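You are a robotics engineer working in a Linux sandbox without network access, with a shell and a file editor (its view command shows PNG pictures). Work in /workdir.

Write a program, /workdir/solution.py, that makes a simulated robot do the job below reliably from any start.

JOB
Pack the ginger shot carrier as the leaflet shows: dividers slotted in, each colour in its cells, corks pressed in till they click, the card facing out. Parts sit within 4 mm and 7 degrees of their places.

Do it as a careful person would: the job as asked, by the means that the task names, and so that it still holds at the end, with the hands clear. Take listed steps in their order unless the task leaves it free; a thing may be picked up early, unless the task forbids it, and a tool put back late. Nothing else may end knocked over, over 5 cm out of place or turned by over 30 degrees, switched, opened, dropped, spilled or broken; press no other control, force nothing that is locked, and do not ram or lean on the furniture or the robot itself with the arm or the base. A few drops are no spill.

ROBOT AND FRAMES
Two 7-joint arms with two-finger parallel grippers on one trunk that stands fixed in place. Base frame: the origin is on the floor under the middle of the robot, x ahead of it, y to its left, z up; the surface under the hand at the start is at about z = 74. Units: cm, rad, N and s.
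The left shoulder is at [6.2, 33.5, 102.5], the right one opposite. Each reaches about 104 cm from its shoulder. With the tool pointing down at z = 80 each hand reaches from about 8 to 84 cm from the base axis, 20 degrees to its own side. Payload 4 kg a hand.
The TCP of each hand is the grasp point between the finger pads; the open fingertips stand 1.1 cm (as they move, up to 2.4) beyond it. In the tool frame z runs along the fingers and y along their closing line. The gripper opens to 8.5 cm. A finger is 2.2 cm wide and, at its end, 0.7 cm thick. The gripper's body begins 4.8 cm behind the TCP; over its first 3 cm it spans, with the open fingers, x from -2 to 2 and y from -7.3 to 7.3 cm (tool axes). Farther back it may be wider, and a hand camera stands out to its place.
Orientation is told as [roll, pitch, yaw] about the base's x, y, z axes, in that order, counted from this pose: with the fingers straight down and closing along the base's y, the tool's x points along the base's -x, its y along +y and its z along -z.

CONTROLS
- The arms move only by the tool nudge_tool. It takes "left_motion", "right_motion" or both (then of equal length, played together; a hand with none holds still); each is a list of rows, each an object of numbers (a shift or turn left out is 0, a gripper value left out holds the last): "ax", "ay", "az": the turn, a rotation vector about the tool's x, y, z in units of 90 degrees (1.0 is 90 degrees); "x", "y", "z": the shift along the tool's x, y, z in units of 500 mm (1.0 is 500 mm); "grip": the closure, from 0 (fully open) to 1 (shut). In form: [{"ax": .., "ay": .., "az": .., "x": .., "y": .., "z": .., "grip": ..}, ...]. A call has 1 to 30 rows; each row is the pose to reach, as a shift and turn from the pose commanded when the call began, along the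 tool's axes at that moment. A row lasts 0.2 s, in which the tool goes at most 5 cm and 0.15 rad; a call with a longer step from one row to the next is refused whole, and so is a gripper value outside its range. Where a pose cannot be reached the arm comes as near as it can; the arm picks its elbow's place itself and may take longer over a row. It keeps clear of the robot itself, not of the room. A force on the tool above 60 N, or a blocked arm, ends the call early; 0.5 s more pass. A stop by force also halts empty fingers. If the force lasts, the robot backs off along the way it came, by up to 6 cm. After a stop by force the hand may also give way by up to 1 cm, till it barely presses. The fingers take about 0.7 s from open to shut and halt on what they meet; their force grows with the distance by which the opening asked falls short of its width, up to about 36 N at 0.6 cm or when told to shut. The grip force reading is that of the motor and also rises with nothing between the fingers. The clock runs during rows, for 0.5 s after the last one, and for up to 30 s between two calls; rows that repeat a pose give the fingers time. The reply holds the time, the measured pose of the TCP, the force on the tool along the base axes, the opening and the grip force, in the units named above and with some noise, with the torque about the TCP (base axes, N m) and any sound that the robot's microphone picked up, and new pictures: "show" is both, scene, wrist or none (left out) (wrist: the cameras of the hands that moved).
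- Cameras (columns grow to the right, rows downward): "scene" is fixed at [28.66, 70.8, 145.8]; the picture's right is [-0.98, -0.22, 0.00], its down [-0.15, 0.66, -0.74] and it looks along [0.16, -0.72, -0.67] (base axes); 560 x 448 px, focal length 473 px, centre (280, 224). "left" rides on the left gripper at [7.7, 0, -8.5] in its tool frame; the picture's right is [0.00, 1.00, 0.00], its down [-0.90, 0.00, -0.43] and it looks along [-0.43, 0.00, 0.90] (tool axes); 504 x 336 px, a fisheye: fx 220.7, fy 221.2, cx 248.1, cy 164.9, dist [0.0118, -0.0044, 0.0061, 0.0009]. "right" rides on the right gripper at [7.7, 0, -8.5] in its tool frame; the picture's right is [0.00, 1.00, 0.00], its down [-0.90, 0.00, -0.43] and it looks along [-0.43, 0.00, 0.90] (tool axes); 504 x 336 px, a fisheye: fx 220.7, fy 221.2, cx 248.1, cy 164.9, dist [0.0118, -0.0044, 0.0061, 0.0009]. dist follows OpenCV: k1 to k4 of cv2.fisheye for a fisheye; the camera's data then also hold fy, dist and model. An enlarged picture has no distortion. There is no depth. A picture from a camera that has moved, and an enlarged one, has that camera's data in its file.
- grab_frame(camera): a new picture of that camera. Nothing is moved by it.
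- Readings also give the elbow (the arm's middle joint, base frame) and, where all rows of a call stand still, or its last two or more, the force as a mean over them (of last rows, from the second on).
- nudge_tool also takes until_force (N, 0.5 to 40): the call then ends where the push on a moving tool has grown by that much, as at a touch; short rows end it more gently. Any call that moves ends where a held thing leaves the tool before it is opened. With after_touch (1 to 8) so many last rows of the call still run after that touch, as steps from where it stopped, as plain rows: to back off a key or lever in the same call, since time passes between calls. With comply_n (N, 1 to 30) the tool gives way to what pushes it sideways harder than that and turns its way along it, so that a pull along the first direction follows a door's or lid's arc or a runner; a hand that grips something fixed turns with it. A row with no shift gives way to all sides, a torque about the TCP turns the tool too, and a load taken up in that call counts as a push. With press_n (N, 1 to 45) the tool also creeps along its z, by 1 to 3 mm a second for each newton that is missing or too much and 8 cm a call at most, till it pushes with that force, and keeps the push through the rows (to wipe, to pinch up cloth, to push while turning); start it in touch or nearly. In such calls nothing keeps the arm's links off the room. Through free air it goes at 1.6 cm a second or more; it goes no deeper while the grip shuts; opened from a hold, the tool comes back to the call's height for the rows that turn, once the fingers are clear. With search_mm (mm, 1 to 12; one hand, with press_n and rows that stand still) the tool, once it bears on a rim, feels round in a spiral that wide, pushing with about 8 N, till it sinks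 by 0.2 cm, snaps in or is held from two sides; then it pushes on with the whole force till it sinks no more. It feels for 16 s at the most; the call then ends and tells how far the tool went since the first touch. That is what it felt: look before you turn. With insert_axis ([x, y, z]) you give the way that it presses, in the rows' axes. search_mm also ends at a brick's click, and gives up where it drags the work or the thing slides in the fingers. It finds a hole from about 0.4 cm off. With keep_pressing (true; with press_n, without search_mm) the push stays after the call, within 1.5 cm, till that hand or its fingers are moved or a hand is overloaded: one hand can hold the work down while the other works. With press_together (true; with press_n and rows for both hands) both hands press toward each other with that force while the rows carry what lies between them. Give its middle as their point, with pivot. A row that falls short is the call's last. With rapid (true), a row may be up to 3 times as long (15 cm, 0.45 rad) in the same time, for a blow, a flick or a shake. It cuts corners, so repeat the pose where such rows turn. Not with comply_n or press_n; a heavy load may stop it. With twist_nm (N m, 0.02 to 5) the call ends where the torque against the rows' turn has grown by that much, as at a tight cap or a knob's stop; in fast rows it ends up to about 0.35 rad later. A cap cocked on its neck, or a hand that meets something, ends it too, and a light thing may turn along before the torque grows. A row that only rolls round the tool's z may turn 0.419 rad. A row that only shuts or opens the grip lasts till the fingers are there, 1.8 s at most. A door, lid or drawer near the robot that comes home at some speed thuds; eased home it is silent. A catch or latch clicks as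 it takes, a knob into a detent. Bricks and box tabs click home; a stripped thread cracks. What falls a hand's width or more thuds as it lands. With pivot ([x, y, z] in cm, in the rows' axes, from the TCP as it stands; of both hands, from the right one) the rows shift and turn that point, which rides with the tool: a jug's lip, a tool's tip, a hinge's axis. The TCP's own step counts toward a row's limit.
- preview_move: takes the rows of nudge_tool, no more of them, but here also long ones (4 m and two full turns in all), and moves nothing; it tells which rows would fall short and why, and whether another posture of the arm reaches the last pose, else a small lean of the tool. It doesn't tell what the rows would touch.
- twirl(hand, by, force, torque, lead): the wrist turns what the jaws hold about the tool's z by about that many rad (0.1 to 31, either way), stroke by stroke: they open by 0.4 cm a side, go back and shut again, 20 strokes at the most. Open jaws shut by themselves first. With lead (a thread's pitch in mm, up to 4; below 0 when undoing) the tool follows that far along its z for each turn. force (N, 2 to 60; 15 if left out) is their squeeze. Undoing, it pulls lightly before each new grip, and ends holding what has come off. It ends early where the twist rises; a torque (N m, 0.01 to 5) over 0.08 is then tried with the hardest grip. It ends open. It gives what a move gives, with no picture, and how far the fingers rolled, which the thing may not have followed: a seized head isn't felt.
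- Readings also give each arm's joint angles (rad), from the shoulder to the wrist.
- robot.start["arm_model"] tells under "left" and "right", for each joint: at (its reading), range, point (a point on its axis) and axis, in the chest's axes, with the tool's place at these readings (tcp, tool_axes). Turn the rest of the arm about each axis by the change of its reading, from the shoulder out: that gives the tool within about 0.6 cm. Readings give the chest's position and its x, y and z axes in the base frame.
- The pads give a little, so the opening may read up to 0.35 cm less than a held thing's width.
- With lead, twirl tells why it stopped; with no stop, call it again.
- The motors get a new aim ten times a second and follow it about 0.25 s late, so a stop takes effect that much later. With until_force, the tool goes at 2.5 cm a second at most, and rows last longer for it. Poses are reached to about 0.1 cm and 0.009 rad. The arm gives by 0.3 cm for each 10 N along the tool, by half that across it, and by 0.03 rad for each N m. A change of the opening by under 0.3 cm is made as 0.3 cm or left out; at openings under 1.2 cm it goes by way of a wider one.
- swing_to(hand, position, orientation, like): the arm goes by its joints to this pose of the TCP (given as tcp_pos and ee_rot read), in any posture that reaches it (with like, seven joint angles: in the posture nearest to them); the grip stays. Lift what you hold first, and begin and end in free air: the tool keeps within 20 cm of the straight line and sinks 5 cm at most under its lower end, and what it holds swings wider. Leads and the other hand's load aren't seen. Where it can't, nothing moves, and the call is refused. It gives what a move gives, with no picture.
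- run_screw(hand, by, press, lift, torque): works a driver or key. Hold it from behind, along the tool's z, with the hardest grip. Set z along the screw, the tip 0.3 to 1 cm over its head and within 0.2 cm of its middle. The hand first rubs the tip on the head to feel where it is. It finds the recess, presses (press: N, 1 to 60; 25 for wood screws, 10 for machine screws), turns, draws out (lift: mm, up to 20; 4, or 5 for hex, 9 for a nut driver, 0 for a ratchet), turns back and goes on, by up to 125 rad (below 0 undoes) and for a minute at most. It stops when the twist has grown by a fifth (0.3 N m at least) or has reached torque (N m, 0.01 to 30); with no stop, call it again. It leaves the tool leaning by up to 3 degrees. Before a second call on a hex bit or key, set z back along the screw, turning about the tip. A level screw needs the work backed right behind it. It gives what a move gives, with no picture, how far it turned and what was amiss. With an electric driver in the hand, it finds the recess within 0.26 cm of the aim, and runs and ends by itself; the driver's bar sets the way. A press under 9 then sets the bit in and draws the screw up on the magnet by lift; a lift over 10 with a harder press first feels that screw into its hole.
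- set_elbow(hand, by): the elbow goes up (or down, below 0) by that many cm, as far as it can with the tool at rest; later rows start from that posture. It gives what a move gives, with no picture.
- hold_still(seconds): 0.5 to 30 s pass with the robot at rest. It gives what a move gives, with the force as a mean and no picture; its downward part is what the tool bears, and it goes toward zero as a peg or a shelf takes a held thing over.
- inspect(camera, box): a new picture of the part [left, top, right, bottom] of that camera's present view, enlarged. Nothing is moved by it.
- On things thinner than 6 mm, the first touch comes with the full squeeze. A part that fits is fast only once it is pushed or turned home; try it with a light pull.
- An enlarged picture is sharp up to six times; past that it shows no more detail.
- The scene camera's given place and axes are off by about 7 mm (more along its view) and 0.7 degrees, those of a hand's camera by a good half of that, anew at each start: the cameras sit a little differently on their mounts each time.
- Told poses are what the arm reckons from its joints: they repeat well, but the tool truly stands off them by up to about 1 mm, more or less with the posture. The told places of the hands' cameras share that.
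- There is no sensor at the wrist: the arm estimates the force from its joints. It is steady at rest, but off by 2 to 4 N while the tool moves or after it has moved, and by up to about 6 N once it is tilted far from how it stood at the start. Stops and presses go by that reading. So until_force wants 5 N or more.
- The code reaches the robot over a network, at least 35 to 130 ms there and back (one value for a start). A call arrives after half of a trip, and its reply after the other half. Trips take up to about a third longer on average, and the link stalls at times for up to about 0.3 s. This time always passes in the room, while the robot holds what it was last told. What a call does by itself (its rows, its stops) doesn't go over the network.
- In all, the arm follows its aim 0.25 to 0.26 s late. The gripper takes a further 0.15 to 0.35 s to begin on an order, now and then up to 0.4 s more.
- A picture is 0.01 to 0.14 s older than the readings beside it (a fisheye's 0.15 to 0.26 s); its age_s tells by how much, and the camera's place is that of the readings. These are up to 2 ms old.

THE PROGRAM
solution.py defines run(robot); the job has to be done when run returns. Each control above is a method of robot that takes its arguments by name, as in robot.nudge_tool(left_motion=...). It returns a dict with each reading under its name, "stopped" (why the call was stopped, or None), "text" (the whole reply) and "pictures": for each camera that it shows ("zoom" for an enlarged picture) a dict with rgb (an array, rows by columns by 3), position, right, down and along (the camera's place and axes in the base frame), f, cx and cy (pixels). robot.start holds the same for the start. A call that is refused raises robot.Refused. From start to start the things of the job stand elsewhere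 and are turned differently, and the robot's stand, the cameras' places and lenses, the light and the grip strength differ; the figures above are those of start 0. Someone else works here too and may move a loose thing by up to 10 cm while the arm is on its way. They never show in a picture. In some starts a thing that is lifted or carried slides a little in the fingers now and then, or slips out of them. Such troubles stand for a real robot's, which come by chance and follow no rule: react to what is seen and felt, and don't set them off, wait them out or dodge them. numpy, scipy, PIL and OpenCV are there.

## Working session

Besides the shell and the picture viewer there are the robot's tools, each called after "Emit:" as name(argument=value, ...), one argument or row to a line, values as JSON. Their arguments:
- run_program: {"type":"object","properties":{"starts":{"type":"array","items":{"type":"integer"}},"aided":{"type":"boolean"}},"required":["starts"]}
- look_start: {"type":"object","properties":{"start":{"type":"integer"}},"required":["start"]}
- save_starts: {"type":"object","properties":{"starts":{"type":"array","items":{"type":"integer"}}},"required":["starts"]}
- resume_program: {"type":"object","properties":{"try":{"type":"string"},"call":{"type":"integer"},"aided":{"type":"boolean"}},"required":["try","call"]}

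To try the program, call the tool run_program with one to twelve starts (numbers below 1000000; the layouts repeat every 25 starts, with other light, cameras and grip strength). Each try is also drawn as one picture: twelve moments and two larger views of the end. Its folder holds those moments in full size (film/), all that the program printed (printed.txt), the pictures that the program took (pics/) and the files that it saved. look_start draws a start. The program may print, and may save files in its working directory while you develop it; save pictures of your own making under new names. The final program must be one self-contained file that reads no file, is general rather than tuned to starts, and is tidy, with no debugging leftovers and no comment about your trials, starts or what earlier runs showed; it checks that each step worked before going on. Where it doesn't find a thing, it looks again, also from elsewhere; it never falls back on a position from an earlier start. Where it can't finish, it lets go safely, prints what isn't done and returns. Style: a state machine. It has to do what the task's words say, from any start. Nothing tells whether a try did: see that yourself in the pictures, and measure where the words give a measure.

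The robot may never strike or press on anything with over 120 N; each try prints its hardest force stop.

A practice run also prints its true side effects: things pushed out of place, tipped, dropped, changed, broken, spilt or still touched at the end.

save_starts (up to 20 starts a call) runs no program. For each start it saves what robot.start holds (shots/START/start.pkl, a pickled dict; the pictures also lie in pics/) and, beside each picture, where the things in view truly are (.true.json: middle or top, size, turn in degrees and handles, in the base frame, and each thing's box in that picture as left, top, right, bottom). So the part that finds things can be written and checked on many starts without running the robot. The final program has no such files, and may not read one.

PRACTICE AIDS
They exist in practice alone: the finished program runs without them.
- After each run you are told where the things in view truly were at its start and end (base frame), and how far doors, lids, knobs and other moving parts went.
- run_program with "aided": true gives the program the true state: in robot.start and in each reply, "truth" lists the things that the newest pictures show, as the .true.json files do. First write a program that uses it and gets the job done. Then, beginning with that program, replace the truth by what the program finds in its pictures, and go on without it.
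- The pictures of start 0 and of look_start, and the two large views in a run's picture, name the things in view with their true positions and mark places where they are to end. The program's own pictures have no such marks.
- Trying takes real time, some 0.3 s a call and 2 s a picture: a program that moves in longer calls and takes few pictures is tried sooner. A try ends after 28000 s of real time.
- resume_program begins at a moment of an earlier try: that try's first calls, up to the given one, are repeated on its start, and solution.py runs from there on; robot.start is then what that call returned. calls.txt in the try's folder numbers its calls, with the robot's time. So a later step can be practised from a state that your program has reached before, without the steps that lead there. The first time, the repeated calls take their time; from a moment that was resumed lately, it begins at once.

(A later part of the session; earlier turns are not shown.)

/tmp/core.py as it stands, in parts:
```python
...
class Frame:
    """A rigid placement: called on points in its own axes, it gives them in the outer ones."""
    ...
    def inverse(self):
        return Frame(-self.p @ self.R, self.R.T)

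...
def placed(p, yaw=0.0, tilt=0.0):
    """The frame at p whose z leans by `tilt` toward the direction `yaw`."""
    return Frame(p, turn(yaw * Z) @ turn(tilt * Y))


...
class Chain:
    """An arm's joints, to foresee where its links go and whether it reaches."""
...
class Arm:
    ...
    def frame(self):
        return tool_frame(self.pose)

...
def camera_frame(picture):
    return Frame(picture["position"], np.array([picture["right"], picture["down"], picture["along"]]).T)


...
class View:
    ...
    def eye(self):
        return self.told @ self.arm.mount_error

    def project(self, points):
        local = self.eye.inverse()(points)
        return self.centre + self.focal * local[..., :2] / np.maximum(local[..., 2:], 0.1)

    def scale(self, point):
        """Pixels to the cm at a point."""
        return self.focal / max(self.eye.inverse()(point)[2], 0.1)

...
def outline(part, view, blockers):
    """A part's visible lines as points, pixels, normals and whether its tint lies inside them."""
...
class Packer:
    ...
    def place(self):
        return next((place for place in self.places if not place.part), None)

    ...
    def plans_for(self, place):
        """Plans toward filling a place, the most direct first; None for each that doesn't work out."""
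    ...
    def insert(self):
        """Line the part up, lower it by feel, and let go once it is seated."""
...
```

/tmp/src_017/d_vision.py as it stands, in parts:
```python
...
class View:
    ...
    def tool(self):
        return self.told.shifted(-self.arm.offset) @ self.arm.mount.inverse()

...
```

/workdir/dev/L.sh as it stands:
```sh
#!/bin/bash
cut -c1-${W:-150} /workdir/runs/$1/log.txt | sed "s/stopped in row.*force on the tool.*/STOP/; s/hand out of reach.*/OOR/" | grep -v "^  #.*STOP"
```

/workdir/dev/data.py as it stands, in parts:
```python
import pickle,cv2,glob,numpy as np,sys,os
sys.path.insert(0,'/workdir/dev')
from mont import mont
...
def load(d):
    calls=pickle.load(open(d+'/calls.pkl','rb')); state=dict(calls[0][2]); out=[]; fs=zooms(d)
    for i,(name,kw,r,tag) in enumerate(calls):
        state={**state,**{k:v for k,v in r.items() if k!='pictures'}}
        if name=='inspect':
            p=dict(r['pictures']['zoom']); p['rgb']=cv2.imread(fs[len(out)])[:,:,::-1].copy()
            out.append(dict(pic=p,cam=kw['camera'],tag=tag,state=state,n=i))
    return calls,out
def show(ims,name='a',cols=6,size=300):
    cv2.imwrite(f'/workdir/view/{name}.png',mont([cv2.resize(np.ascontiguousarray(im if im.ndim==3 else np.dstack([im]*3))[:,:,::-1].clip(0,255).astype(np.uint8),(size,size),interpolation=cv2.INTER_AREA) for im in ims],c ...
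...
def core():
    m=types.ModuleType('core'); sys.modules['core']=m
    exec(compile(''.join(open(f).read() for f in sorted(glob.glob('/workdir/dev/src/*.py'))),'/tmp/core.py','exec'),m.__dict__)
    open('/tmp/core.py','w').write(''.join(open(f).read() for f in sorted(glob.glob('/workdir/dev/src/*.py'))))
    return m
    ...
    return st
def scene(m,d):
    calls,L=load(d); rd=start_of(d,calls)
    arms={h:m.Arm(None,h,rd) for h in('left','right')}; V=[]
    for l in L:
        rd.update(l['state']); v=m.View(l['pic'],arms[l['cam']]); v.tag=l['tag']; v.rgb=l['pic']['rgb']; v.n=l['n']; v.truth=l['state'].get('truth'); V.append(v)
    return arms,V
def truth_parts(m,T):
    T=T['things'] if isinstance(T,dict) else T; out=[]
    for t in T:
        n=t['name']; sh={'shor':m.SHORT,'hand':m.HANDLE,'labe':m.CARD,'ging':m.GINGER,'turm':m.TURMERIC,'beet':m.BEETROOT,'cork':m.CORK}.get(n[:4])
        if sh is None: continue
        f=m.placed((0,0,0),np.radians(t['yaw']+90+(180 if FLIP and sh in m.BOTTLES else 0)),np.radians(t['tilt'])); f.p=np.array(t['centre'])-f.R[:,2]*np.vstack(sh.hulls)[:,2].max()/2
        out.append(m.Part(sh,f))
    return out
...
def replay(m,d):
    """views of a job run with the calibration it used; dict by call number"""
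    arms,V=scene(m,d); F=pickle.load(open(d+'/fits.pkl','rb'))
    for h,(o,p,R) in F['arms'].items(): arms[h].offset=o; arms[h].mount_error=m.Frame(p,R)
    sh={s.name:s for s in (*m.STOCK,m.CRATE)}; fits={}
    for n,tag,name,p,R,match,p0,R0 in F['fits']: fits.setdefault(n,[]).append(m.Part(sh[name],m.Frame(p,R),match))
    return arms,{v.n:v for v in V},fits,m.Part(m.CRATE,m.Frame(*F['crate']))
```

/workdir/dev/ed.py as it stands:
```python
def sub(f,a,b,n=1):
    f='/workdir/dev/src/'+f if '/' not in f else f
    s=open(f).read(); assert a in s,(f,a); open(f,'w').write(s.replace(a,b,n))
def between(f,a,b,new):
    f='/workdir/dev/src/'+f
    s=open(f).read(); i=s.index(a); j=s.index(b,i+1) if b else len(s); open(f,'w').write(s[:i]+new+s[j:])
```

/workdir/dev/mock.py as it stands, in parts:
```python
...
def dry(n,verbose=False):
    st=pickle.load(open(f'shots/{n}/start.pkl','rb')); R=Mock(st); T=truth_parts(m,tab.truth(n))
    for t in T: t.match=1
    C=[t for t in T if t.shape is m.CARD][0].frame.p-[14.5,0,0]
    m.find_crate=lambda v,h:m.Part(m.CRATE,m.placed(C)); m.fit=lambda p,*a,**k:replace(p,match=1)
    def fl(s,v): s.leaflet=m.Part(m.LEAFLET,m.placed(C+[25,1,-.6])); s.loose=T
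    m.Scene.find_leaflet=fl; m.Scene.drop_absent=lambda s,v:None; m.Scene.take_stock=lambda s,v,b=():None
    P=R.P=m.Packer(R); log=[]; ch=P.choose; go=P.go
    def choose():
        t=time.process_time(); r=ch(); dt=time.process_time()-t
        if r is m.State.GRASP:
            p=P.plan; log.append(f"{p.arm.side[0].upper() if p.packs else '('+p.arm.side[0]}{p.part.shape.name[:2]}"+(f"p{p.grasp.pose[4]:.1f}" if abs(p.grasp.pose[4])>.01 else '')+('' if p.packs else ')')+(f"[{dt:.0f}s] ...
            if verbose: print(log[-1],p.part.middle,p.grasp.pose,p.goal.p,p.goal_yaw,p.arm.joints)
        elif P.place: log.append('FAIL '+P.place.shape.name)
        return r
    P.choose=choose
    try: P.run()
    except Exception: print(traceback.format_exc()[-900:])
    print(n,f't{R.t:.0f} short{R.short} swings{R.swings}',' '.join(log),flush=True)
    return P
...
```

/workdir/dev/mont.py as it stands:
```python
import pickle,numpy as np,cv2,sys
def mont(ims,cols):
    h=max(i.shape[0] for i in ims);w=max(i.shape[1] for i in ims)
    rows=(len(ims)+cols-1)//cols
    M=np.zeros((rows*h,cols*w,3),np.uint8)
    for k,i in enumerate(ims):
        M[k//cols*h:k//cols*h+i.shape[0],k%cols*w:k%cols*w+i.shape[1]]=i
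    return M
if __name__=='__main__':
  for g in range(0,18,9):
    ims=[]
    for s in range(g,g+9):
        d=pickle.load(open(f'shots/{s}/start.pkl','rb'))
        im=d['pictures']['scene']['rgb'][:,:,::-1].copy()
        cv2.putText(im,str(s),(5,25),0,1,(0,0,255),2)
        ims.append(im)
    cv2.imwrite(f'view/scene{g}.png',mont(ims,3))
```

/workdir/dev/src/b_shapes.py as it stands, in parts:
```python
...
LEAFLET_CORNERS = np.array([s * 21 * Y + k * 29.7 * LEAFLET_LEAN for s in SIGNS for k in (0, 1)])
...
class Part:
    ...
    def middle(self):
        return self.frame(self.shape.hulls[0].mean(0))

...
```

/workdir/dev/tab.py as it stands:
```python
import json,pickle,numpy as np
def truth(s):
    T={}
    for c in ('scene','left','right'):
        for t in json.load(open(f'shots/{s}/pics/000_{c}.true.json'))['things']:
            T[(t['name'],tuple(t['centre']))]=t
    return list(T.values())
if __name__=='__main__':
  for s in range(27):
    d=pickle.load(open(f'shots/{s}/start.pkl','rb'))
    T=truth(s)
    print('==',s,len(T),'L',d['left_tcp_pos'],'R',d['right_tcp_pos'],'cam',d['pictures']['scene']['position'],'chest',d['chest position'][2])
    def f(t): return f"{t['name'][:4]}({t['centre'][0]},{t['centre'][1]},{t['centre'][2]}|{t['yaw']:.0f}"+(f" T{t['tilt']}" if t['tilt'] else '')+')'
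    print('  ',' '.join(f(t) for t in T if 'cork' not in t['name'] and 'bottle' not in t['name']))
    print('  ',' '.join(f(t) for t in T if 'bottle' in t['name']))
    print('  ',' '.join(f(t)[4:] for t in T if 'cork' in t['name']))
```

```bash
cd /workdir; W=160 dev/L.sh 018_start12 | tail -22; echo; W=160 dev/L.sh 018_start12 | grep -c STOP;  W=160 dev/L.sh 018_start12 | grep -E "press|move#.*STOP|heard" | head -30; cat /tmp/mock.txt
```

```text
   fit#382 crat[47.91 -4.   77.54] T0.0 m0.69 d[ 0.07  0.   -0.02] rot[ 0.   0.  -0.2]
   fit#390 card[42.01 -4.01 82.59] T0.9 m0.69 |err[ 0.11 -0.01 -0.21] T1 d[0.15 0.01 0.1 ] rot[-1.92 -0.14  0.35]
   fit#390 crat[47.93 -3.98 77.54] T0.0 m0.79 d[ 0.01  0.01 -0.03] rot[ 0.    0.   -0.09]
   fit#397 card[41.97 -4.   82.57] T0.3 m0.65 |err[ 0.07 -0.   -0.13] T1 d[ 0.14 -0.01  0.11] rot[-1.45 -0.26  0.3 ]
   fit#397 crat[47.89 -3.99 77.54] T0.0 m0.77 d[-0.04 -0.01 -0.03] rot[0.   0.   0.09]
   move#399 e[ 0.02 -0.04  0.96  0.    0.2   0.1 ] F[-0.6 -0.3  1.4] M[ 0.13 -0.09 -0.17] o0.21 STOP
   fit#401 card[41.98 -3.96 82.94] T1.7 m0.66 |err[ 0.08 -0.06 -0.26] T1 d[ 0.16  0.02 -0.03] rot[ 1.02 -0.19  0.3 ]
   fit#401 crat[47.92 -4.02 77.54] T0.0 m0.75 d[ 0.03 -0.02 -0.02] rot[ 0.    0.   -0.09]
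   fit#405 card[41.96 -4.26 82.39] T4.6 m0.66 |err[ 0.06 -0.26 -0.51] T0 d[ 0.14 -0.2  -0.25] rot[-7.21 -0.12  0.33]
   fit#405 card[41.97 -4.28 82.5 ] T6.2 m0.71 |err[ 0.07 -0.28 -0.4 ] T0 d[ 0.01 -0.02  0.11] rot[-2.71  0.01  0.21]
   fit#405 crat[47.9  -4.   77.54] T0.0 m0.78 d[-0.02  0.02 -0.02] rot[ 0.    0.   -0.06]
   fit#418 card[41.93 -4.19 82.01] T1.2 m0.73 |err[ 0.03 -0.39 -1.09] T6 d[ 0.03 -0.2  -0.56] rot[-4.58 -0.1   0.2 ]
   fit#418 card[41.93 -4.2  82.03] T1.1 m0.74 |err[ 0.03 -0.4  -1.07] T6 d[-0.   -0.01  0.02] rot[ 0.06 -0.01  0.18]
   fit#418 crat[47.91 -4.01 77.55] T0.0 m0.73 d[ 0.01 -0.01 -0.02] rot[0.   0.   0.05]
   move#426 e[-0.04  0.01 -0.07  0.    0.    0.  ] F[-1.   0.4  0.7] M[-0.06 -0.13 -0.1 ] o0.21 None
   fit#427 card[41.93 -4.09 80.99] T1.1 m0.70 |err[ 0.03 -0.49 -1.21] T7 d[-0.   -0.09 -0.06] rot[-1.73  0.14  0.3 ]
   grip#429 1.10 -> 1.08 f0.0
== insert->CHECK #430 t623 cpu1.1 
   fit#431 card[42.   -4.07 79.38] T0.5 m0.68 |err[ 0.1  -0.17 -1.82] T24 d[0.09 0.07 0.01] rot[-0.62  0.54  0.04]
== check->CHOOSE #431 t623 cpu0.0 
== choose->FINISH #431 t623 cpu0.0 
== finish->DONE #433 t629 cpu0.0 

7
   move#132 e[0.03 0.03 0.31 0.   0.   0.  ] F[-1.  -1.4  2.4] M[ 0.37 -0.06  0.07] o0.47 STOP
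   move#190 e[0.07 0.03 0.36 0.2  0.   0.  ] F[-0.3  0.9  0.8] M[-0.18 -0.17 -0.11] o2.49 STOP
   move#209 e[ 0.03  0.01  0.39 -0.2   0.    0.  ] F[-0.4 -1.5  0.3] M[ 0.08 -0.05  0.05] o2.49 STOP
   move#227 e[ 0.02 -0.01  0.43  0.   -0.2   0.  ] F[-0.1 -0.7  1.5] M[ 0.07 -0.15  0.  ] o2.39 STOP
   move#244 e[0.02 0.05 0.42 0.   0.1  0.  ] F[-0.3  0.6  1.6] M[-0.19 -0.18 -0.02] o2.49 STOP
   move#262 e[ 0.05 -0.03  0.36  0.    0.2   0.  ] F[ 0.9 -1.   1. ] M[0.28 0.19 0.09] o2.39 STOP
  #279 t406.4 ['heard: snap']
   press#279 at[50.66  1.12 86.53] F[-3.1 -3.2 24.2] o2.72
  #297 t433.4 ['heard: snap']
   press#297 at[45.72  1.08 86.53] F[-3.1 -4.1 23.8] o2.72
  #314 t460.2 ['heard: snap']
   press#314 at[50.66 -3.82 86.6 ] F[-5.  -2.6 24.1] o2.72
  #333 t489.8 ['heard: snap']
   press#333 at[45.56 -3.96 86.48] F[-3.2 -3.4 24.2] o2.72
  #351 t517.8 ['heard: snap']
   press#351 at[50.7  -9.03 86.56] F[-3.1 -3.3 21.2] o2.79
  #368 t544.0 ['heard: snap']
   press#368 at[45.6  -9.05 86.46] F[-2.6 -2.1 22.6] o2.75
   move#399 e[ 0.02 -0.04  0.96  0.    0.2   0.1 ] F[-0.6 -0.3  1.4] M[ 0.13 -0.09 -0.17] o0.21 STOP
0 t507 short0 swings4 Lsh Lsh Lha Rgi Lgi Rtu Rtu Lbe Rbe Rcop0.3 Rco Rco (rcop0.8) (rcop0.6) Rco (rcop-0.8) (rcop-0.6) Rco FAIL cork FAIL cork FAIL cork
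2 t423 short0 swings2 Lsh Lsh Lha Lgi Lgi Rtu Rtu Lbe Rbe Rco Rco Rcop0.3 Rco Rco FAIL cork FAIL cork FAIL cork
3 t424 short0 swings2 Lsh Lsh Lha Rgi Lgi Ltu Rtu Rbe Lbe Rco Rco Rco Rco Rco FAIL cork FAIL cork FAIL cork
4 t206 short0 swings2 Lsh Lsh Lha Lgi FAIL ginger bottle FAIL ginger bottle FAIL ginger bottle
5 t496 short0 swings5 Lsh Lsh Lha Rgi Lgi Rtu (rtup0.8) Rtu Lbe Rbe Rco Lco Rco Rco (rcop-0.8) (rcop-0.8) Rco FAIL cork FAIL cork FAIL cork
6 t250 short0 swings3 Lsh Lsh Lha Lgi Lgi Rtu FAIL turmeric bottle FAIL turmeric bottle FAIL turmeric bottle
7 t441 short0 swings3 Lsh Lsh Lha Lgi Lgi Rtu Rtu Lbe Rbe Rco Rco Rco (rcop0.8) (rcop0.8) Rco FAIL cork FAIL cork FAIL cork
8 t248 short0 swings2 Lsh Lsh Lha Lgi Lgi Ltu FAIL turmeric bottle FAIL turmeric bottle FAIL turmeric bottle
9 t286 short0 swings2 Lsh Lsh Lha Lgi Lgi Ltu Rtu Lbe (rco) (rco) FAIL beetroot bottle
10 t260 short0 swings3 Lsh Lsh Lha Lgi Rgi Rtu FAIL turmeric bottle FAIL turmeric bottle FAIL turmeric bottle
11 t433 short0 swings2 Lsh Lsh Lha Lgi Lgip-0.3 Rtu Rtu Lbe Rbe Rco Rco Rco Rco Rco (rcop-0.3) Rco Rca
12 t431 short0 swings3 Lsh Lsh Lha Lgi Rgi Rtu Rtu Rbe Lbe Rco Rco Rco Rco Rco Rco Rca
13 t484 short0 swings4 Lsh Lsh Lha Lgi Lgi Rtu Rtu Rbe Rbe Rco Rco Rco Rco Rco (rcop0.8) (rcop0.8) Rco FAIL card FAIL card FAIL card
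14 t476 short0 swings3 Lsh Lsh Lha Rgi Lgi Rtu Rtu Lbe Rbe Rco Rco Rco Rco Rco (rcop0.5) Rco FAIL card FAIL card FAIL card
15 t495 short0 swings2 Lsh Lsh Lha Lgi Rgi Rtu Rtu Lbe Rbep-0.3 Rco Rco Rco Rco (rcop-0.8) (rcop-0.8) Rco (rcop-0.8) (rcop-0.8) Rco Rca
16 t459 short0 swings2 Lsh Lsh Lha Rgi Lgi Rtu Rtu Lbe Rbe Rco Lco Rco Rco Rco (rcop0.8) (rcop0.8) Rco Rca
17 t418 short0 swings2 Lsh Lsh Lha Lgi Lgi Rtu Rtu Rbe Rbe Rco Rco Rco Rco Rco Rco Lca
18 t490 short0 swings4 Lsh Lsh Lha Rgi Lgi Rtu Rtu Lbe (rbep0.8) Rbe Rco Rco Rco Rco Rco Rco FAIL card FAIL card FAIL card
19 t460 short0 swings3 Lsh Lsh Lha Lgi Lgi Rtu (rtup0.8) Rtu Rbe Lbe Rco Rcop-0.3 Rco Rco Rco Rco Rca
20 t362 short1 swings5 Lsh Lsh Lha Lgi Lgi Rtu Rtup-0.3 Lbe (rbep0.8) FAIL beetroot bottle FAIL beetroot bottle
21 t437 short0 swings3 Lsh Lsh Lha Rgi Lgi Ltu Rtu Lbe Rbe Rco Rco Rco Rco Rco FAIL cork FAIL cork FAIL cork
22 t427 short0 swings3 Lsh Lsh Lha Lgi Rgi Rtu Rtu Lbe Rbe Rco Rco Rco Rco Rco FAIL cork FAIL cork FAIL cork
23 t446 short0 swings4 Lsh Lsh Lha Lgi Rgi Ltu Rtu Rbe Rbe Rco Rco Rco Rco (rcop0.1)[8s] Rco FAIL cork FAIL cork FAIL cork
24 t437 short0 swings3 Lsh Lsh Lha Rgi Lgi Rtu Rtup-0.3 Rbe Rbe Rcop0.3 Rco Rco Rco Rco Rco Rca
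1 t336 short0 swings2 Lsh Lsh Lha Rgi Lgi Rtu (rco) (rco) (rco) (rco) (rco) (rco) (rco) (rco) (rco) (rco) (rco) (rco) FAIL turmeric bottle
```

```bash
cd /workdir; W=160 dev/L.sh 018_start12 | tail -32 | head -11; python3 - <<'E'
import sys; sys.path.insert(0,'/workdir/dev')
from data import *
m=core(); arms,V,fits,crate=replay(m,'runs/018_start12')
def z(n,parts,r=1.3):
    v=V[n]; p=fits[n][0]; c=max(p.shape.hulls[0][p.shape.hulls[0][:,2]==0],key=lambda q:v.tool.inverse()(p.frame(q))[0])
    im=cv2.resize(v.rgb,None,fx=3,fy=3,interpolation=cv2.INTER_CUBIC)
    for q in parts:
        for u in m.outline(q,v,[])[1]: cv2.circle(im,tuple(((u+.5)*3).astype(int)),2,(0,0,255),-1)
    R=int(r*v.scale(p.frame(c))*3); return cv2.getRectSubPix(im,(2*R,2*R),tuple(map(float,(v.project(p.frame(c))+.5)*3+(0,R*.3))))
show([z(382,fits[382],1.8),z(390,fits[390],1.8),z(397,fits[397],1.8)],'a',3,600)
E
```

```text
== insert->CHECK #370 t547 cpu0.2 
   fit#371 cork[45.42 -9.05 84.73] T0.3 m0.81 |err[-0.18 -0.05 -0.17] T0 d[-0.13 -0.05  0.06] rot[0.04 0.46 0.04]
== check->CHOOSE #371 t547 cpu0.0 
== choose->GRASP #371 t547 cpu0.3 [15] right card[62.39 -3.99 77.36] T0.0 m0.59 grasp[62.39 -5.49 81.49  0.    0.   -4.71] o1.8 packs=True goal[41.91 -4.03 78.5
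   fit#375 card[62.39 -4.   77.36] T0.0 m0.88 |err[-0.11  0.   -0.24] T0 d[-0.   -0.01  0.  ] rot[ 0.01 -0.   -0.08]
   fit#377 card[62.37 -4.   77.36] T0.0 m0.85 |err[-0.13 -0.   -0.24] T0 d[-0.02 -0.01  0.  ] rot[ 0.01 -0.01 -0.22]
   grip#379 0.00 -> 0.21 f36.2
== grasp->CARRY #379 t563 cpu0.1 
== carry->INSERT #381 t569 cpu0.0 
   fit#382 card[41.99 -4.07 83.07] T0.5 m0.71 |err[ 0.09 -0.07 -0.23] T0 d[0.15 0.   0.08] rot[-0.67 -0.18  0.33]
   fit#382 crat[47.91 -4.   77.54] T0.0 m0.69 d[ 0.07  0.   -0.02] rot[ 0.   0.  -0.2]
```

View /workdir/view/a.png

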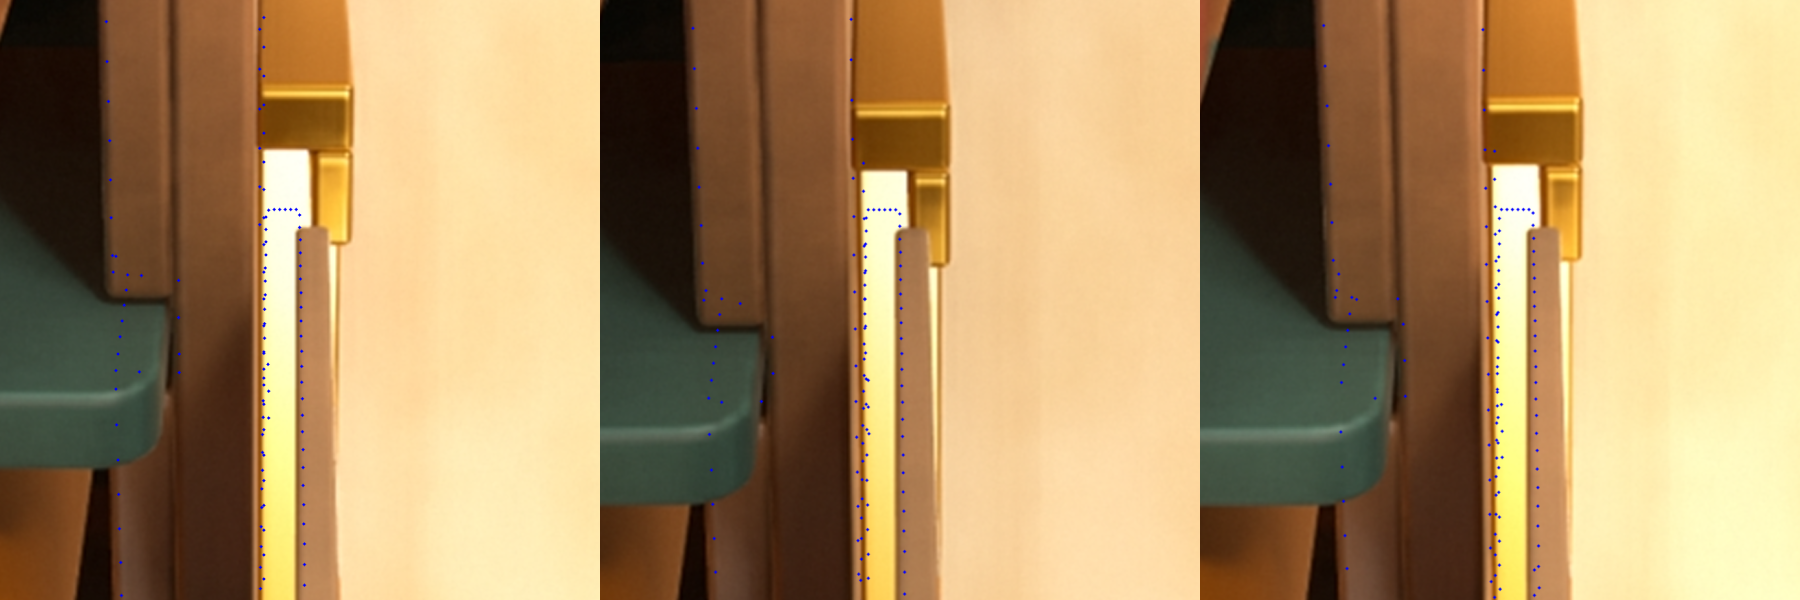

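```bash
cd /workdir; python3 - <<'E'
import sys; sys.path.insert(0,'/workdir/dev')
from data import *
m=core(); arms,V,fits,crate=replay(m,'runs/018_start12')
v=V[383]; im=cv2.resize(v.rgb,None,fx=4,fy=4,interpolation=cv2.INTER_CUBIC)
for u in m.outline(fits[382][1],v,[])[1]: cv2.circle(im,tuple(((u+.5)*4).astype(int)),2,(0,0,255),-1)
print(im.shape,v.eye.p,v.tool.p)
c=(v.project(fits[382][1].frame((-2,-4.5,5)))+.5)*4
show([cv2.getRectSubPix(im,(1300,1300),tuple(map(float,c)))],'a',1,1300)
E
```

```text
(2016, 2016, 3) [ 42.093 -13.409  95.244] [41.92 -5.48 87.25]
```

View /workdir/view/a.png

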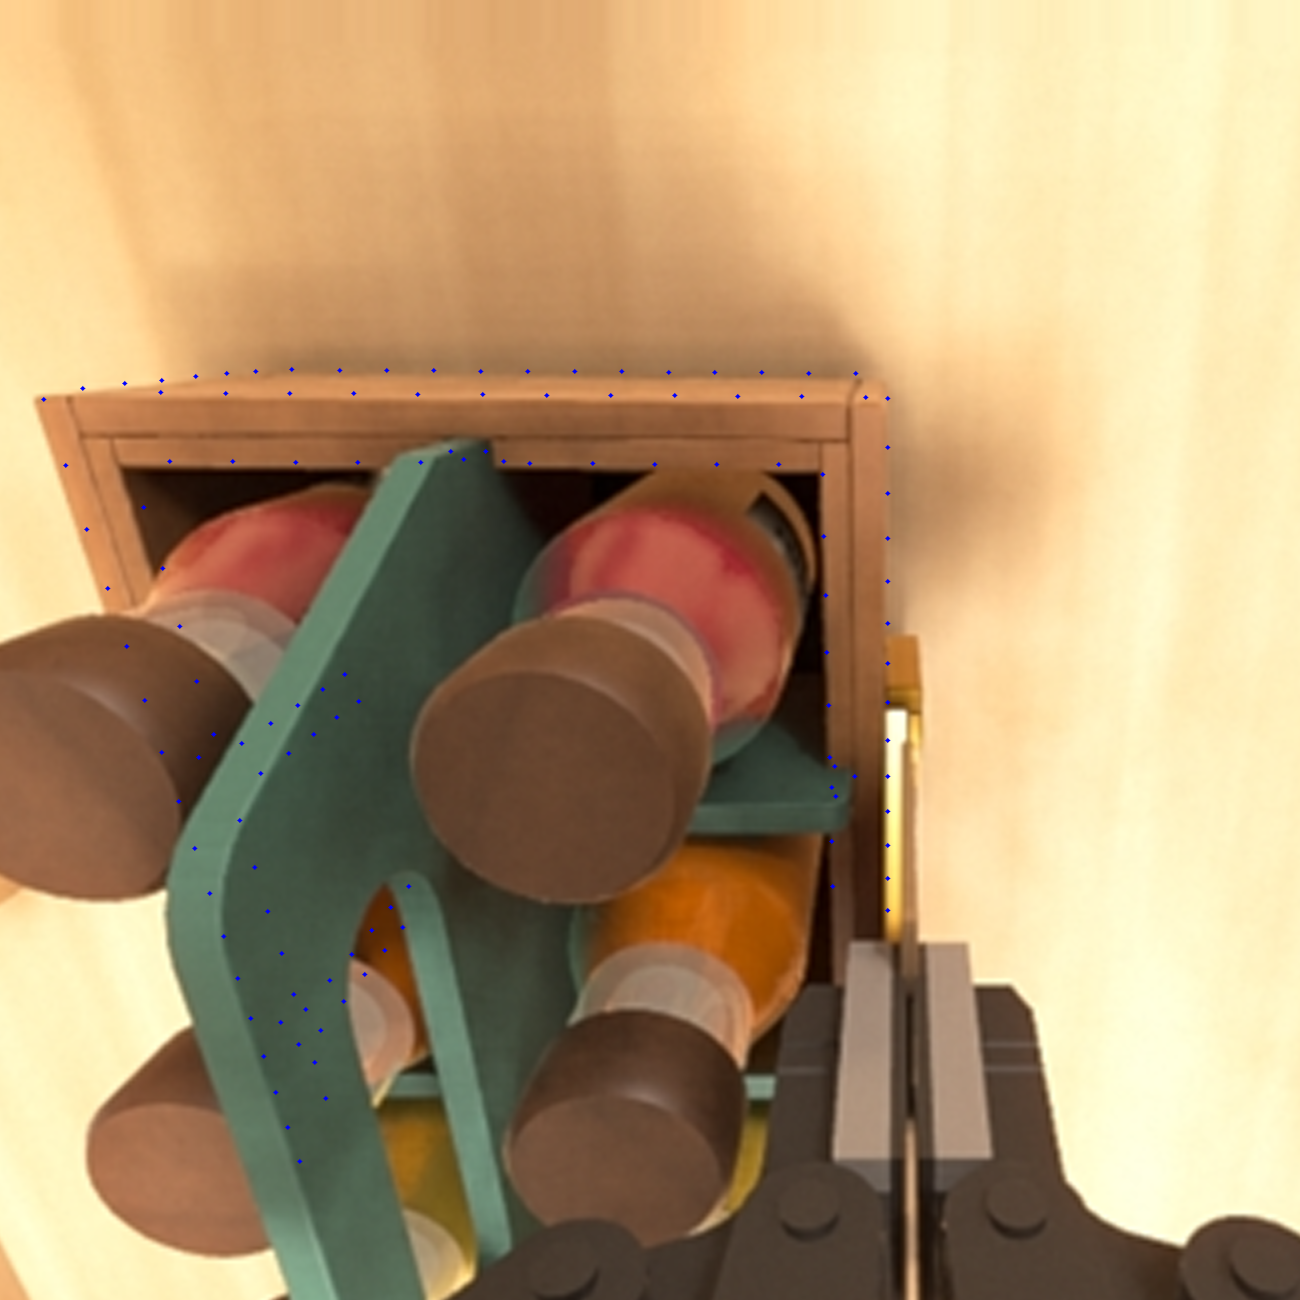

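```bash
cd /workdir; python3 - <<'E'
import sys; sys.path.insert(0,'/workdir/dev')
from ed import *
sub('/workdir/dev/data.py','def scene(m,d):','def scene(m,d,cal={}):')
sub('/workdir/dev/data.py',"for h in('left','right')}; V=[]\n","for h in('left','right')}; V=[]\n    for h,(o,p,R) in cal.items(): arms[h].offset=o; arms[h].mount_error=m.Frame(p,R)\n")
sub('/workdir/dev/data.py',"""    arms,V=scene(m,d); F=pickle.load(open(d+'/fits.pkl','rb'))
    for h,(o,p,R) in F['arms'].items(): arms[h].offset=o; arms[h].mount_error=m.Frame(p,R)
""","""    F=pickle.load(open(d+'/fits.pkl','rb')); arms,V=scene(m,d,F['arms'])
""")
from data import *
m=core(); arms,V,fits,crate=replay(m,'runs/018_start12')
print(arms['right'].offset,arms['right'].mount_error.p)
def z(n,parts,r=1.3):
    v=V[n]; p=fits[n][0]; c=max(p.shape.hulls[0][p.shape.hulls[0][:,2]==0],key=lambda q:v.tool.inverse()(p.frame(q))[0])
    im=cv2.resize(v.rgb,None,fx=3,fy=3,interpolation=cv2.INTER_CUBIC)
    for q in parts:
        for u in m.outline(q,v,[])[1]: cv2.circle(im,tuple(((u+.5)*3).astype(int)),2,(0,0,255),-1)
    R=int(r*v.scale(p.frame(c))*3); return cv2.getRectSubPix(im,(2*R,2*R),tuple(map(float,(v.project(p.frame(c))+.5)*3+(0,R*.3))))
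show([z(382,fits[382],1.8),z(397,fits[397],1.8),z(405,fits[405][1:],1.8)],'a',3,500)
E
```

```text
[0.031 0.066 0.174] [-0.034 -0.404  0.274]
```

View /workdir/view/a.png

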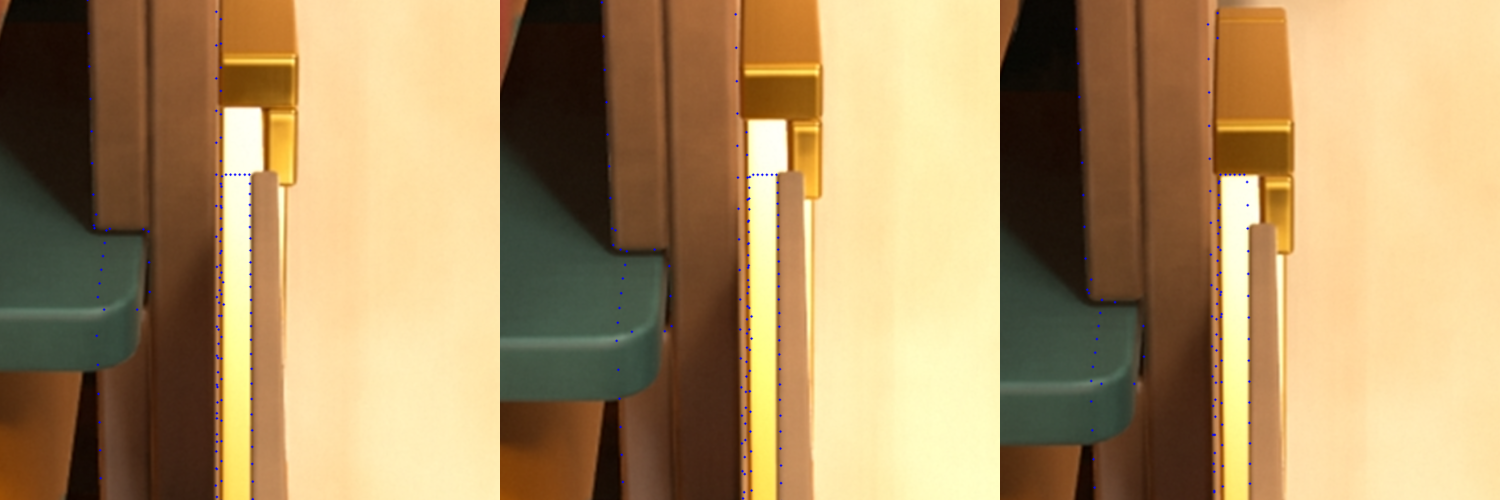

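```bash
cd /workdir; W=190 dev/L.sh 018_start20 | grep -v "fit#" | grep -v "== \(carry\|insert\|check\|grasp\)" | tail -42 | cut -c1-190
```

```text
   grip#152 1.40 -> 1.4 f0.1
== choose->GRASP #154 t202 cpu0.1 [3] left ging[31.58  4.35 79.79] T0.0 m0.64 grasp[31.58  4.35 85.2   0.    0.    1.57] o4.1 packs=True goal[45.57  6.05 75.68] T0.00 yaw3.14
   grip#160 0.00 -> 2.44 f35.9
   move#166 e[-0.03 -0.06  0.02  0.    0.    0.  ] F[ 0.4  1.5 -1.9] M[-0.23  0.04  0.01] o2.44 None
   move#167 e[ 0.04 -0.02  0.38  0.    0.    0.  ] F[-0.1  2.2 -0.4] M[-0.32 -0.09 -0.16] o2.44 STOP
   grip#168 3.40 -> 3.36 f0.1
== choose->GRASP #170 t225 cpu0.1 [4] left ging[28.98 22.05 79.71] T0.0 m0.70 grasp[28.98 22.05 85.12  0.    0.    3.14] o4.1 packs=True goal[40.5   6.12 75.68] T0.00 yaw-0.00
   grip#176 0.00 -> 2.48 f35.2
   move#184 e[ 0.04  0.06 -0.07  0.    0.   -0.1 ] F[-0.2  2.7 -2.7] M[-0.23 -0.05  0.09] o2.48 None
   move#185 e[ 0.07 -0.01  0.41 -0.2   0.    0.1 ] F[ 0.7  2.4 -0.5] M[-0.41  0.04  0.04] o2.48 STOP
   grip#186 3.40 -> 3.44 f0.1
== choose->GRASP #188 t253 cpu0.1 [5] right turm[ 37.98 -24.47  79.71] T0.0 m0.52 grasp[ 37.98 -24.47  85.12   0.     0.    -1.57] o4.1 packs=True goal[45.57  0.94 75.68] T0.00 yaw-3.14
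   grip#195 0.00 -> 2.44 f35.9
   move#201 e[-0.08  0.01  0.01  0.    0.    0.  ] F[ 1.9 -0.8 -2.7] M[-0.14  0.27  0.05] o2.44 None
   move#202 e[-0.07 -0.06  0.41  0.    0.2   0.  ] F[ 1.   1.2 -2.6] M[-0.43  0.    0.03] o2.44 STOP
   grip#203 3.40 -> 3.4 f0.1
== choose->GRASP #205 t281 cpu0.4 [6] right turm[ 25.87 -24.67  79.74] T0.0 m0.67 grasp[ 26.38 -24.67  85.57   0.    -0.3   -3.14] o4.1 packs=True goal[40.49  0.96 75.68] T0.00 yaw0.00
   grip#211 0.00 -> 2.4 f36.0
  #212 t291.7 ['stopped in row 8 (right hand): the held thing left the tool; the commanded pose is now the measured one']
   move#212 to[ 26.26 -24.6   99.78   0.    -0.3   -3.14] at[ 26.36 -24.63  98.16   0.    -0.3   -3.14] q[ 0.31  0.1   0.05  2.04 -0.09  1.29 -0.23] stopped in row 8 (right hand): the held t
== search->STUDY #219 t299 cpu0.2 
== study->CHOOSE #219 t299 cpu0.1 ca(58,1|0.65) be(52,40|0.68) co(52,-22|0.92) co(33,-14|0.77) co(46,-19|0.88) co(35,-32|0.78) co(45,-33|0.91) co(54,-41|0.77) be(66,-33|0.37 T90) tu(26,-24|0
== choose->GRASP #219 t299 cpu0.3 [6] right turm[ 26.24 -23.61  79.78] T0.0 m0.63 grasp[ 26.74 -23.61  85.61   0.    -0.3   -3.14] o4.1 packs=True goal[40.49  0.96 75.68] T0.00 yaw0.00
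   grip#225 0.00 -> 2.4 f35.2
   move#232 e[ 0.01 -0.01  0.03 -0.2   0.    0.  ] F[ 1.3  0.8 -2.3] M[-0.13  0.13  0.04] o2.4 None
   move#233 e[0.06 0.04 0.42 0.2  0.   0.  ] F[0.8 1.1 1. ] M[-0.15  0.3   0.13] o2.4 STOP
   grip#234 3.40 -> 3.44 f0.1
== choose->GRASP #236 t325 cpu0.1 [7] left beet[52.09 39.99 79.71] T0.0 m0.68 grasp[52.09 39.99 85.12  0.    0.    1.57] o4.1 packs=True goal[45.64 -4.14 75.68] T0.00 yaw3.14
   grip#244 0.00 -> 2.48 f36.0
   move#251 e[-0.03  0.02 -0.04  0.    0.    0.  ] F[-0.3  2.4 -1.6] M[-0.17 -0.26 -0.05] o2.48 None
   move#252 e[-0.02  0.05  0.37  0.    0.1   0.  ] F[-0.1  2.7 -0.8] M[-0.43 -0.17  0.18] o2.48 STOP
   grip#253 3.40 -> 3.44 f0.1
== choose->GRASP #255 t357 cpu0.6 [8] right beet[ 64.76 -32.93  75.92] T90.0 m0.37 grasp[ 64.17 -32.96  76.9    0.    -0.79   0.04] o5.4 packs=False goal[28.03 14.96 75.13] T0.00 yaw-1.01
== search->STUDY #270 t390 cpu0.2 
== study->STUDY #278 t403 cpu6.0 [ 67.19 -32.78  75.89]
== study->STUDY #286 t415 cpu3.1 [ 54.05 -41.41  76.37]
== study->CHOOSE #286 t415 cpu0.0 ca(58,1|0.65) co(52,-22|0.92) co(33,-14|0.77) co(46,-19|0.88) co(35,-32|0.78) co(45,-33|0.91) be(67,-33|0.56 T89) co(54,-41|0.72)
== choose->SURVEY #289 t426 cpu0.3 
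== survey->STUDY #320 t450 cpu0.7 
== study->CHOOSE #320 t450 cpu0.0 ca(58,1|0.63) co(52,-22|0.95) co(33,-14|0.77) co(46,-19|0.88) co(35,-31|0.89) co(45,-33|0.92) be(67,-33|0.54 T89) co(54,-41|0.75)
== choose->FINISH #321 t452 cpu0.2 
== finish->DONE #321 t452 cpu0.0 
```

```bash
cd /workdir; cat > dev/why.py <<'E'
"""why.py layout : run the mock up to the first failure and count why plans fail there"""
import sys; sys.path.insert(0,'/workdir/dev')
import mock,collections,numpy as np
m=mock.m
def explain(P):
    cnt=collections.Counter(); pl=P.planner; ctx=[]
    tr=m.Chain.track
    def track(s,j,g,margin=.06):
        r=tr(s,j,g,margin)
        if r is None:
            q=tr(s,j,g,-9)
            if q is None: why='far/elbow'
            else: why='lim'+''.join(f"{i}{'-' if q[i]<s.limits[i,0]+margin else '+'}" for i in range(7) if not s.limits[i,0]+margin<q[i]<s.limits[i,1]-margin)
            cnt[' '.join(ctx),why]+=1
        return r
    m.Chain.track=track
    def w(name):
        f=getattr(m.Planner,name)
        def g(s,*a,**k):
            ctx.append(name+(':'+a[0].side[0]+':'+a[1].shape.name[:2]+str(a[1].middle[:2].round()) if name in('packing','setting_down') else ''))
            r=f(s,*a,**k); bad=r is None or r is False or (isinstance(r,list) and not r)
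            cnt[' '.join(ctx),'FAIL' if bad else 'ok']+=1; ctx.pop(); return r
        setattr(m.Planner,name,g)
    for n in ('packing','setting_down','reach','deliver','route','follow','can_turn','turning_grasps'): w(n)
    next((p for p in P.plans_for(P.place) if p),None)
    for k,v in sorted(cnt.items()): print(v,*k)
if __name__=='__main__':
    P=mock.dry(int(sys.argv[1])); print([(p.shape.name[:2],p.middle.round(1).tolist(),round(p.frame.tilt,2),round(p.frame.yaw,2)) for p in P.scene.loose if p.shape is P.place.shape],P.scene.origin.p); explain(P)
E
python3 dev/why.py 13 | cut -c1-200; python3 dev/why.py 2 | cut -c1-200 | head -30; python3 - <<'E'
import pickle,numpy as np
np.set_printoptions(precision=2,suppress=True,linewidth=170)
st=pickle.load(open('/workdir/shots/0/start.pkl','rb'))
for h in ('left','right'):
    a=st['arm_model'][h]; print(h,np.array(a['range']).T,a['at']); print(np.array(a['point']),a['tcp'])
E
```

```text
13 t484 short0 swings4 Lsh Lsh Lha Lgi Lgi Rtu Rtu Rbe Rbe Rco Rco Rco Rco Rco (rcop0.8) (rcop0.8) Rco FAIL card FAIL card FAIL card
[('ca', [67.5, -4.0, 77.6], np.float64(0.0), np.float64(-0.0))] [53. -4. 75.]
1 packing:l:ca[68. -4.] FAIL
6 packing:l:ca[68. -4.] deliver FAIL
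20 packing:l:ca[68. -4.] reach FAIL
6 packing:l:ca[68. -4.] reach ok
31 packing:l:ca[68. -4.] reach follow FAIL
31 packing:l:ca[68. -4.] reach follow far/elbow
6 packing:l:ca[68. -4.] reach follow ok
37 packing:l:ca[68. -4.] reach route ok
1 packing:r:ca[68. -4.] FAIL
18 packing:r:ca[68. -4.] deliver FAIL
16 packing:r:ca[68. -4.] deliver follow FAIL
16 packing:r:ca[68. -4.] deliver follow far/elbow
16 packing:r:ca[68. -4.] deliver route ok
8 packing:r:ca[68. -4.] reach FAIL
18 packing:r:ca[68. -4.] reach ok
13 packing:r:ca[68. -4.] reach follow FAIL
13 packing:r:ca[68. -4.] reach follow far/elbow
18 packing:r:ca[68. -4.] reach follow ok
31 packing:r:ca[68. -4.] reach route ok
2 t423 short0 swings2 Lsh Lsh Lha Lgi Lgi Rtu Rtu Lbe Rbe Rco Rco Rcop0.3 Rco Rco FAIL cork FAIL cork FAIL cork
[('co', [62.8, -29.9, 75.6], np.float64(1.06), np.float64(2.84))] [43.  6. 75.]
1 setting_down:l:co[ 63. -30.] FAIL
1 setting_down:l:co[ 63. -30.] turning_grasps FAIL
1 setting_down:r:co[ 63. -30.] FAIL
1 setting_down:r:co[ 63. -30.] turning_grasps FAIL
left [[-3.05 -2.2  -3.05  0.03 -3.05 -2.04 -3.05]
 [ 3.05  2.2   3.05  2.53  3.05  2.04  3.05]] [0.30142, 0.37106, -0.37333, 1.24721, 0.13073, 1.54636, 2.48221]
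[[  6.    33.   -12.84]
 [  6.16  33.51   0.  ]
 [ 13.63  31.86  19.61]
 [ 20.53  29.09  39.3 ]
 [ 36.68  15.91  38.89]
 [ 45.07   9.44  38.63]
 [ 45.05   9.4   21.89]] [45.04, 9.37, 7.68]
right [[-3.05 -2.2  -3.05  0.03 -3.05 -2.04 -3.05]
 [ 3.05  2.2   3.05  2.53  3.05  2.04  3.05]] [-0.71646, 0.65921, -1.45944, 1.57795, 0.65677, 1.49592, 2.37051]
[[  6.   -33.   -12.84]
 [  5.65 -33.41   0.  ]
 [ 14.95 -42.35  16.63]
 [ 24.33 -50.43  33.65]
 [ 38.92 -35.57  32.5 ]
 [ 46.49 -28.2   31.72]
 [ 46.49 -28.17  14.97]] [46.5, -28.17, 0.77]
```

```bash
cd /workdir; cat >> dev/data.py <<'E'
def unsnap(m,f,R=None):
    class U(pickle.Unpickler):
        def persistent_load(s,p):
            if p[0]=='robot': return R
            if p[0]=='shape': return [v for v in vars(m).values() if isinstance(v,m.Shape) and v.name==p[1]][0]
            if p[0]=='cls': return vars(m)[p[1]]
    return U(open(f,'rb')).load()
E
cat > /tmp/q5.py <<'E'
import sys; sys.path.insert(0,'/workdir/dev')
from data import *
import tab,json
m=core()
for f in ('018_start12/snap371','018_start20/snap321'):
    P=unsnap(m,f'runs/{f}.pkl'); L=P.scene.leaflet; print(f,L.frame.p-P.scene.origin.p,L.frame.yaw,L.frame.tilt,L.match)
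class A: pass
ims=[]
for n in range(25):
    st=pickle.load(open(f'shots/{n}/start.pkl','rb')); p=st['pictures']['scene']; T=truth_parts(m,tab.truth(n))
    C=[t for t in T if t.shape is m.CARD][0].frame.p-[14.5,0,0]; E=m.camera_frame(p)
    im=p['rgb'].copy(); L=m.placed(C+[25,1,-.6]); loc=E.inverse()(L(m.LEAFLET_CORNERS[[0,1,3,2]])); px=loc[:,:2]/loc[:,2:]*p['f']+[p['cx'],p['cy']]
    cv2.polylines(im,[px.astype(np.int32)],True,(255,0,0),1); cv2.putText(im,str(n),(5,30),0,1,(0,0,255),2); ims.append(im[:400,:400])
show(ims,'a',5,330)
E
python3 /tmp/q5.py
```

```text
018_start12/snap371 [27.355  5.07  -0.723] 0.0758121840489845 0.00300630955990205 0.9018980526859833Traceback (most recent call last):
  File "/tmp/q5.py", line 6, in <module>
    P=unsnap(m,f'runs/{f}.pkl'); L=P.scene.leaflet; print(f,L.frame.p-P.scene.origin.p,L.frame.yaw,L.frame.tilt,L.match)
  File "/workdir/dev/data.py", line 69, in unsnap
    return U(open(f,'rb')).load()
             ~~~~^^^^^^^^
FileNotFoundError: [Errno 2] No such file or directory: 'runs/018_start20/snap321.pkl'
```

View /workdir/view/a.png

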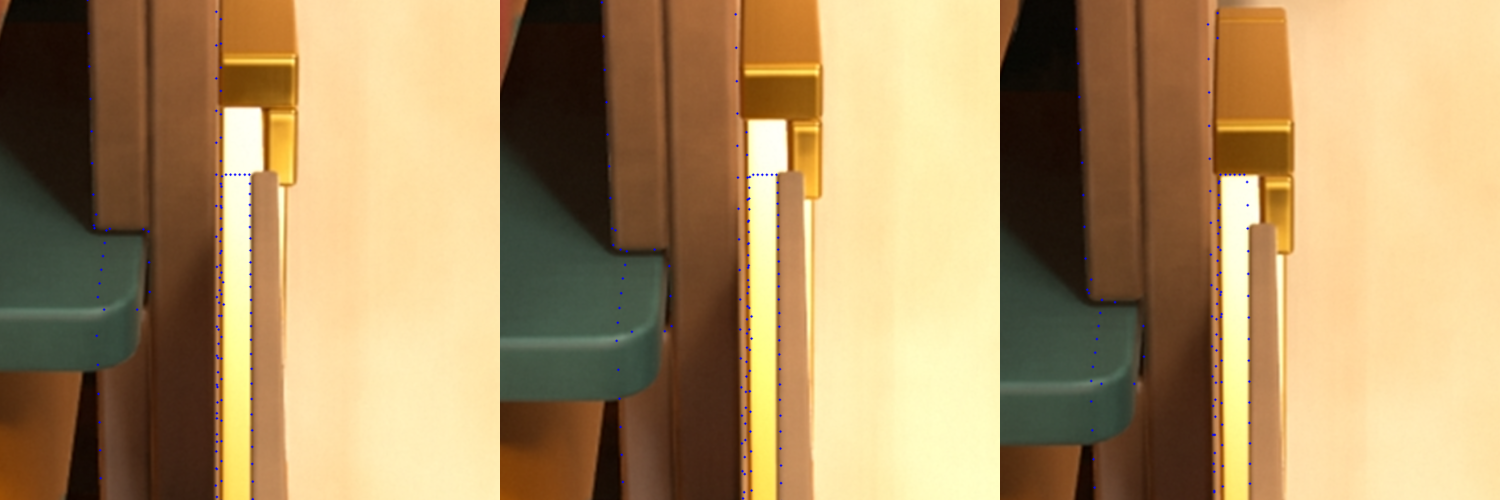

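```bash
cd /workdir; sed -i 's/snap321/snap320/' /tmp/q5.py; python3 /tmp/q5.py && echo fine
```

```text
018_start12/snap371 [27.355  5.07  -0.723] 0.0758121840489845 0.00300630955990205 0.9018980526859833
018_start20/snap320 [25.218  7.284 -0.523] -0.06786503149183382 0.007365131465013769 0.941376982158086
fine
```

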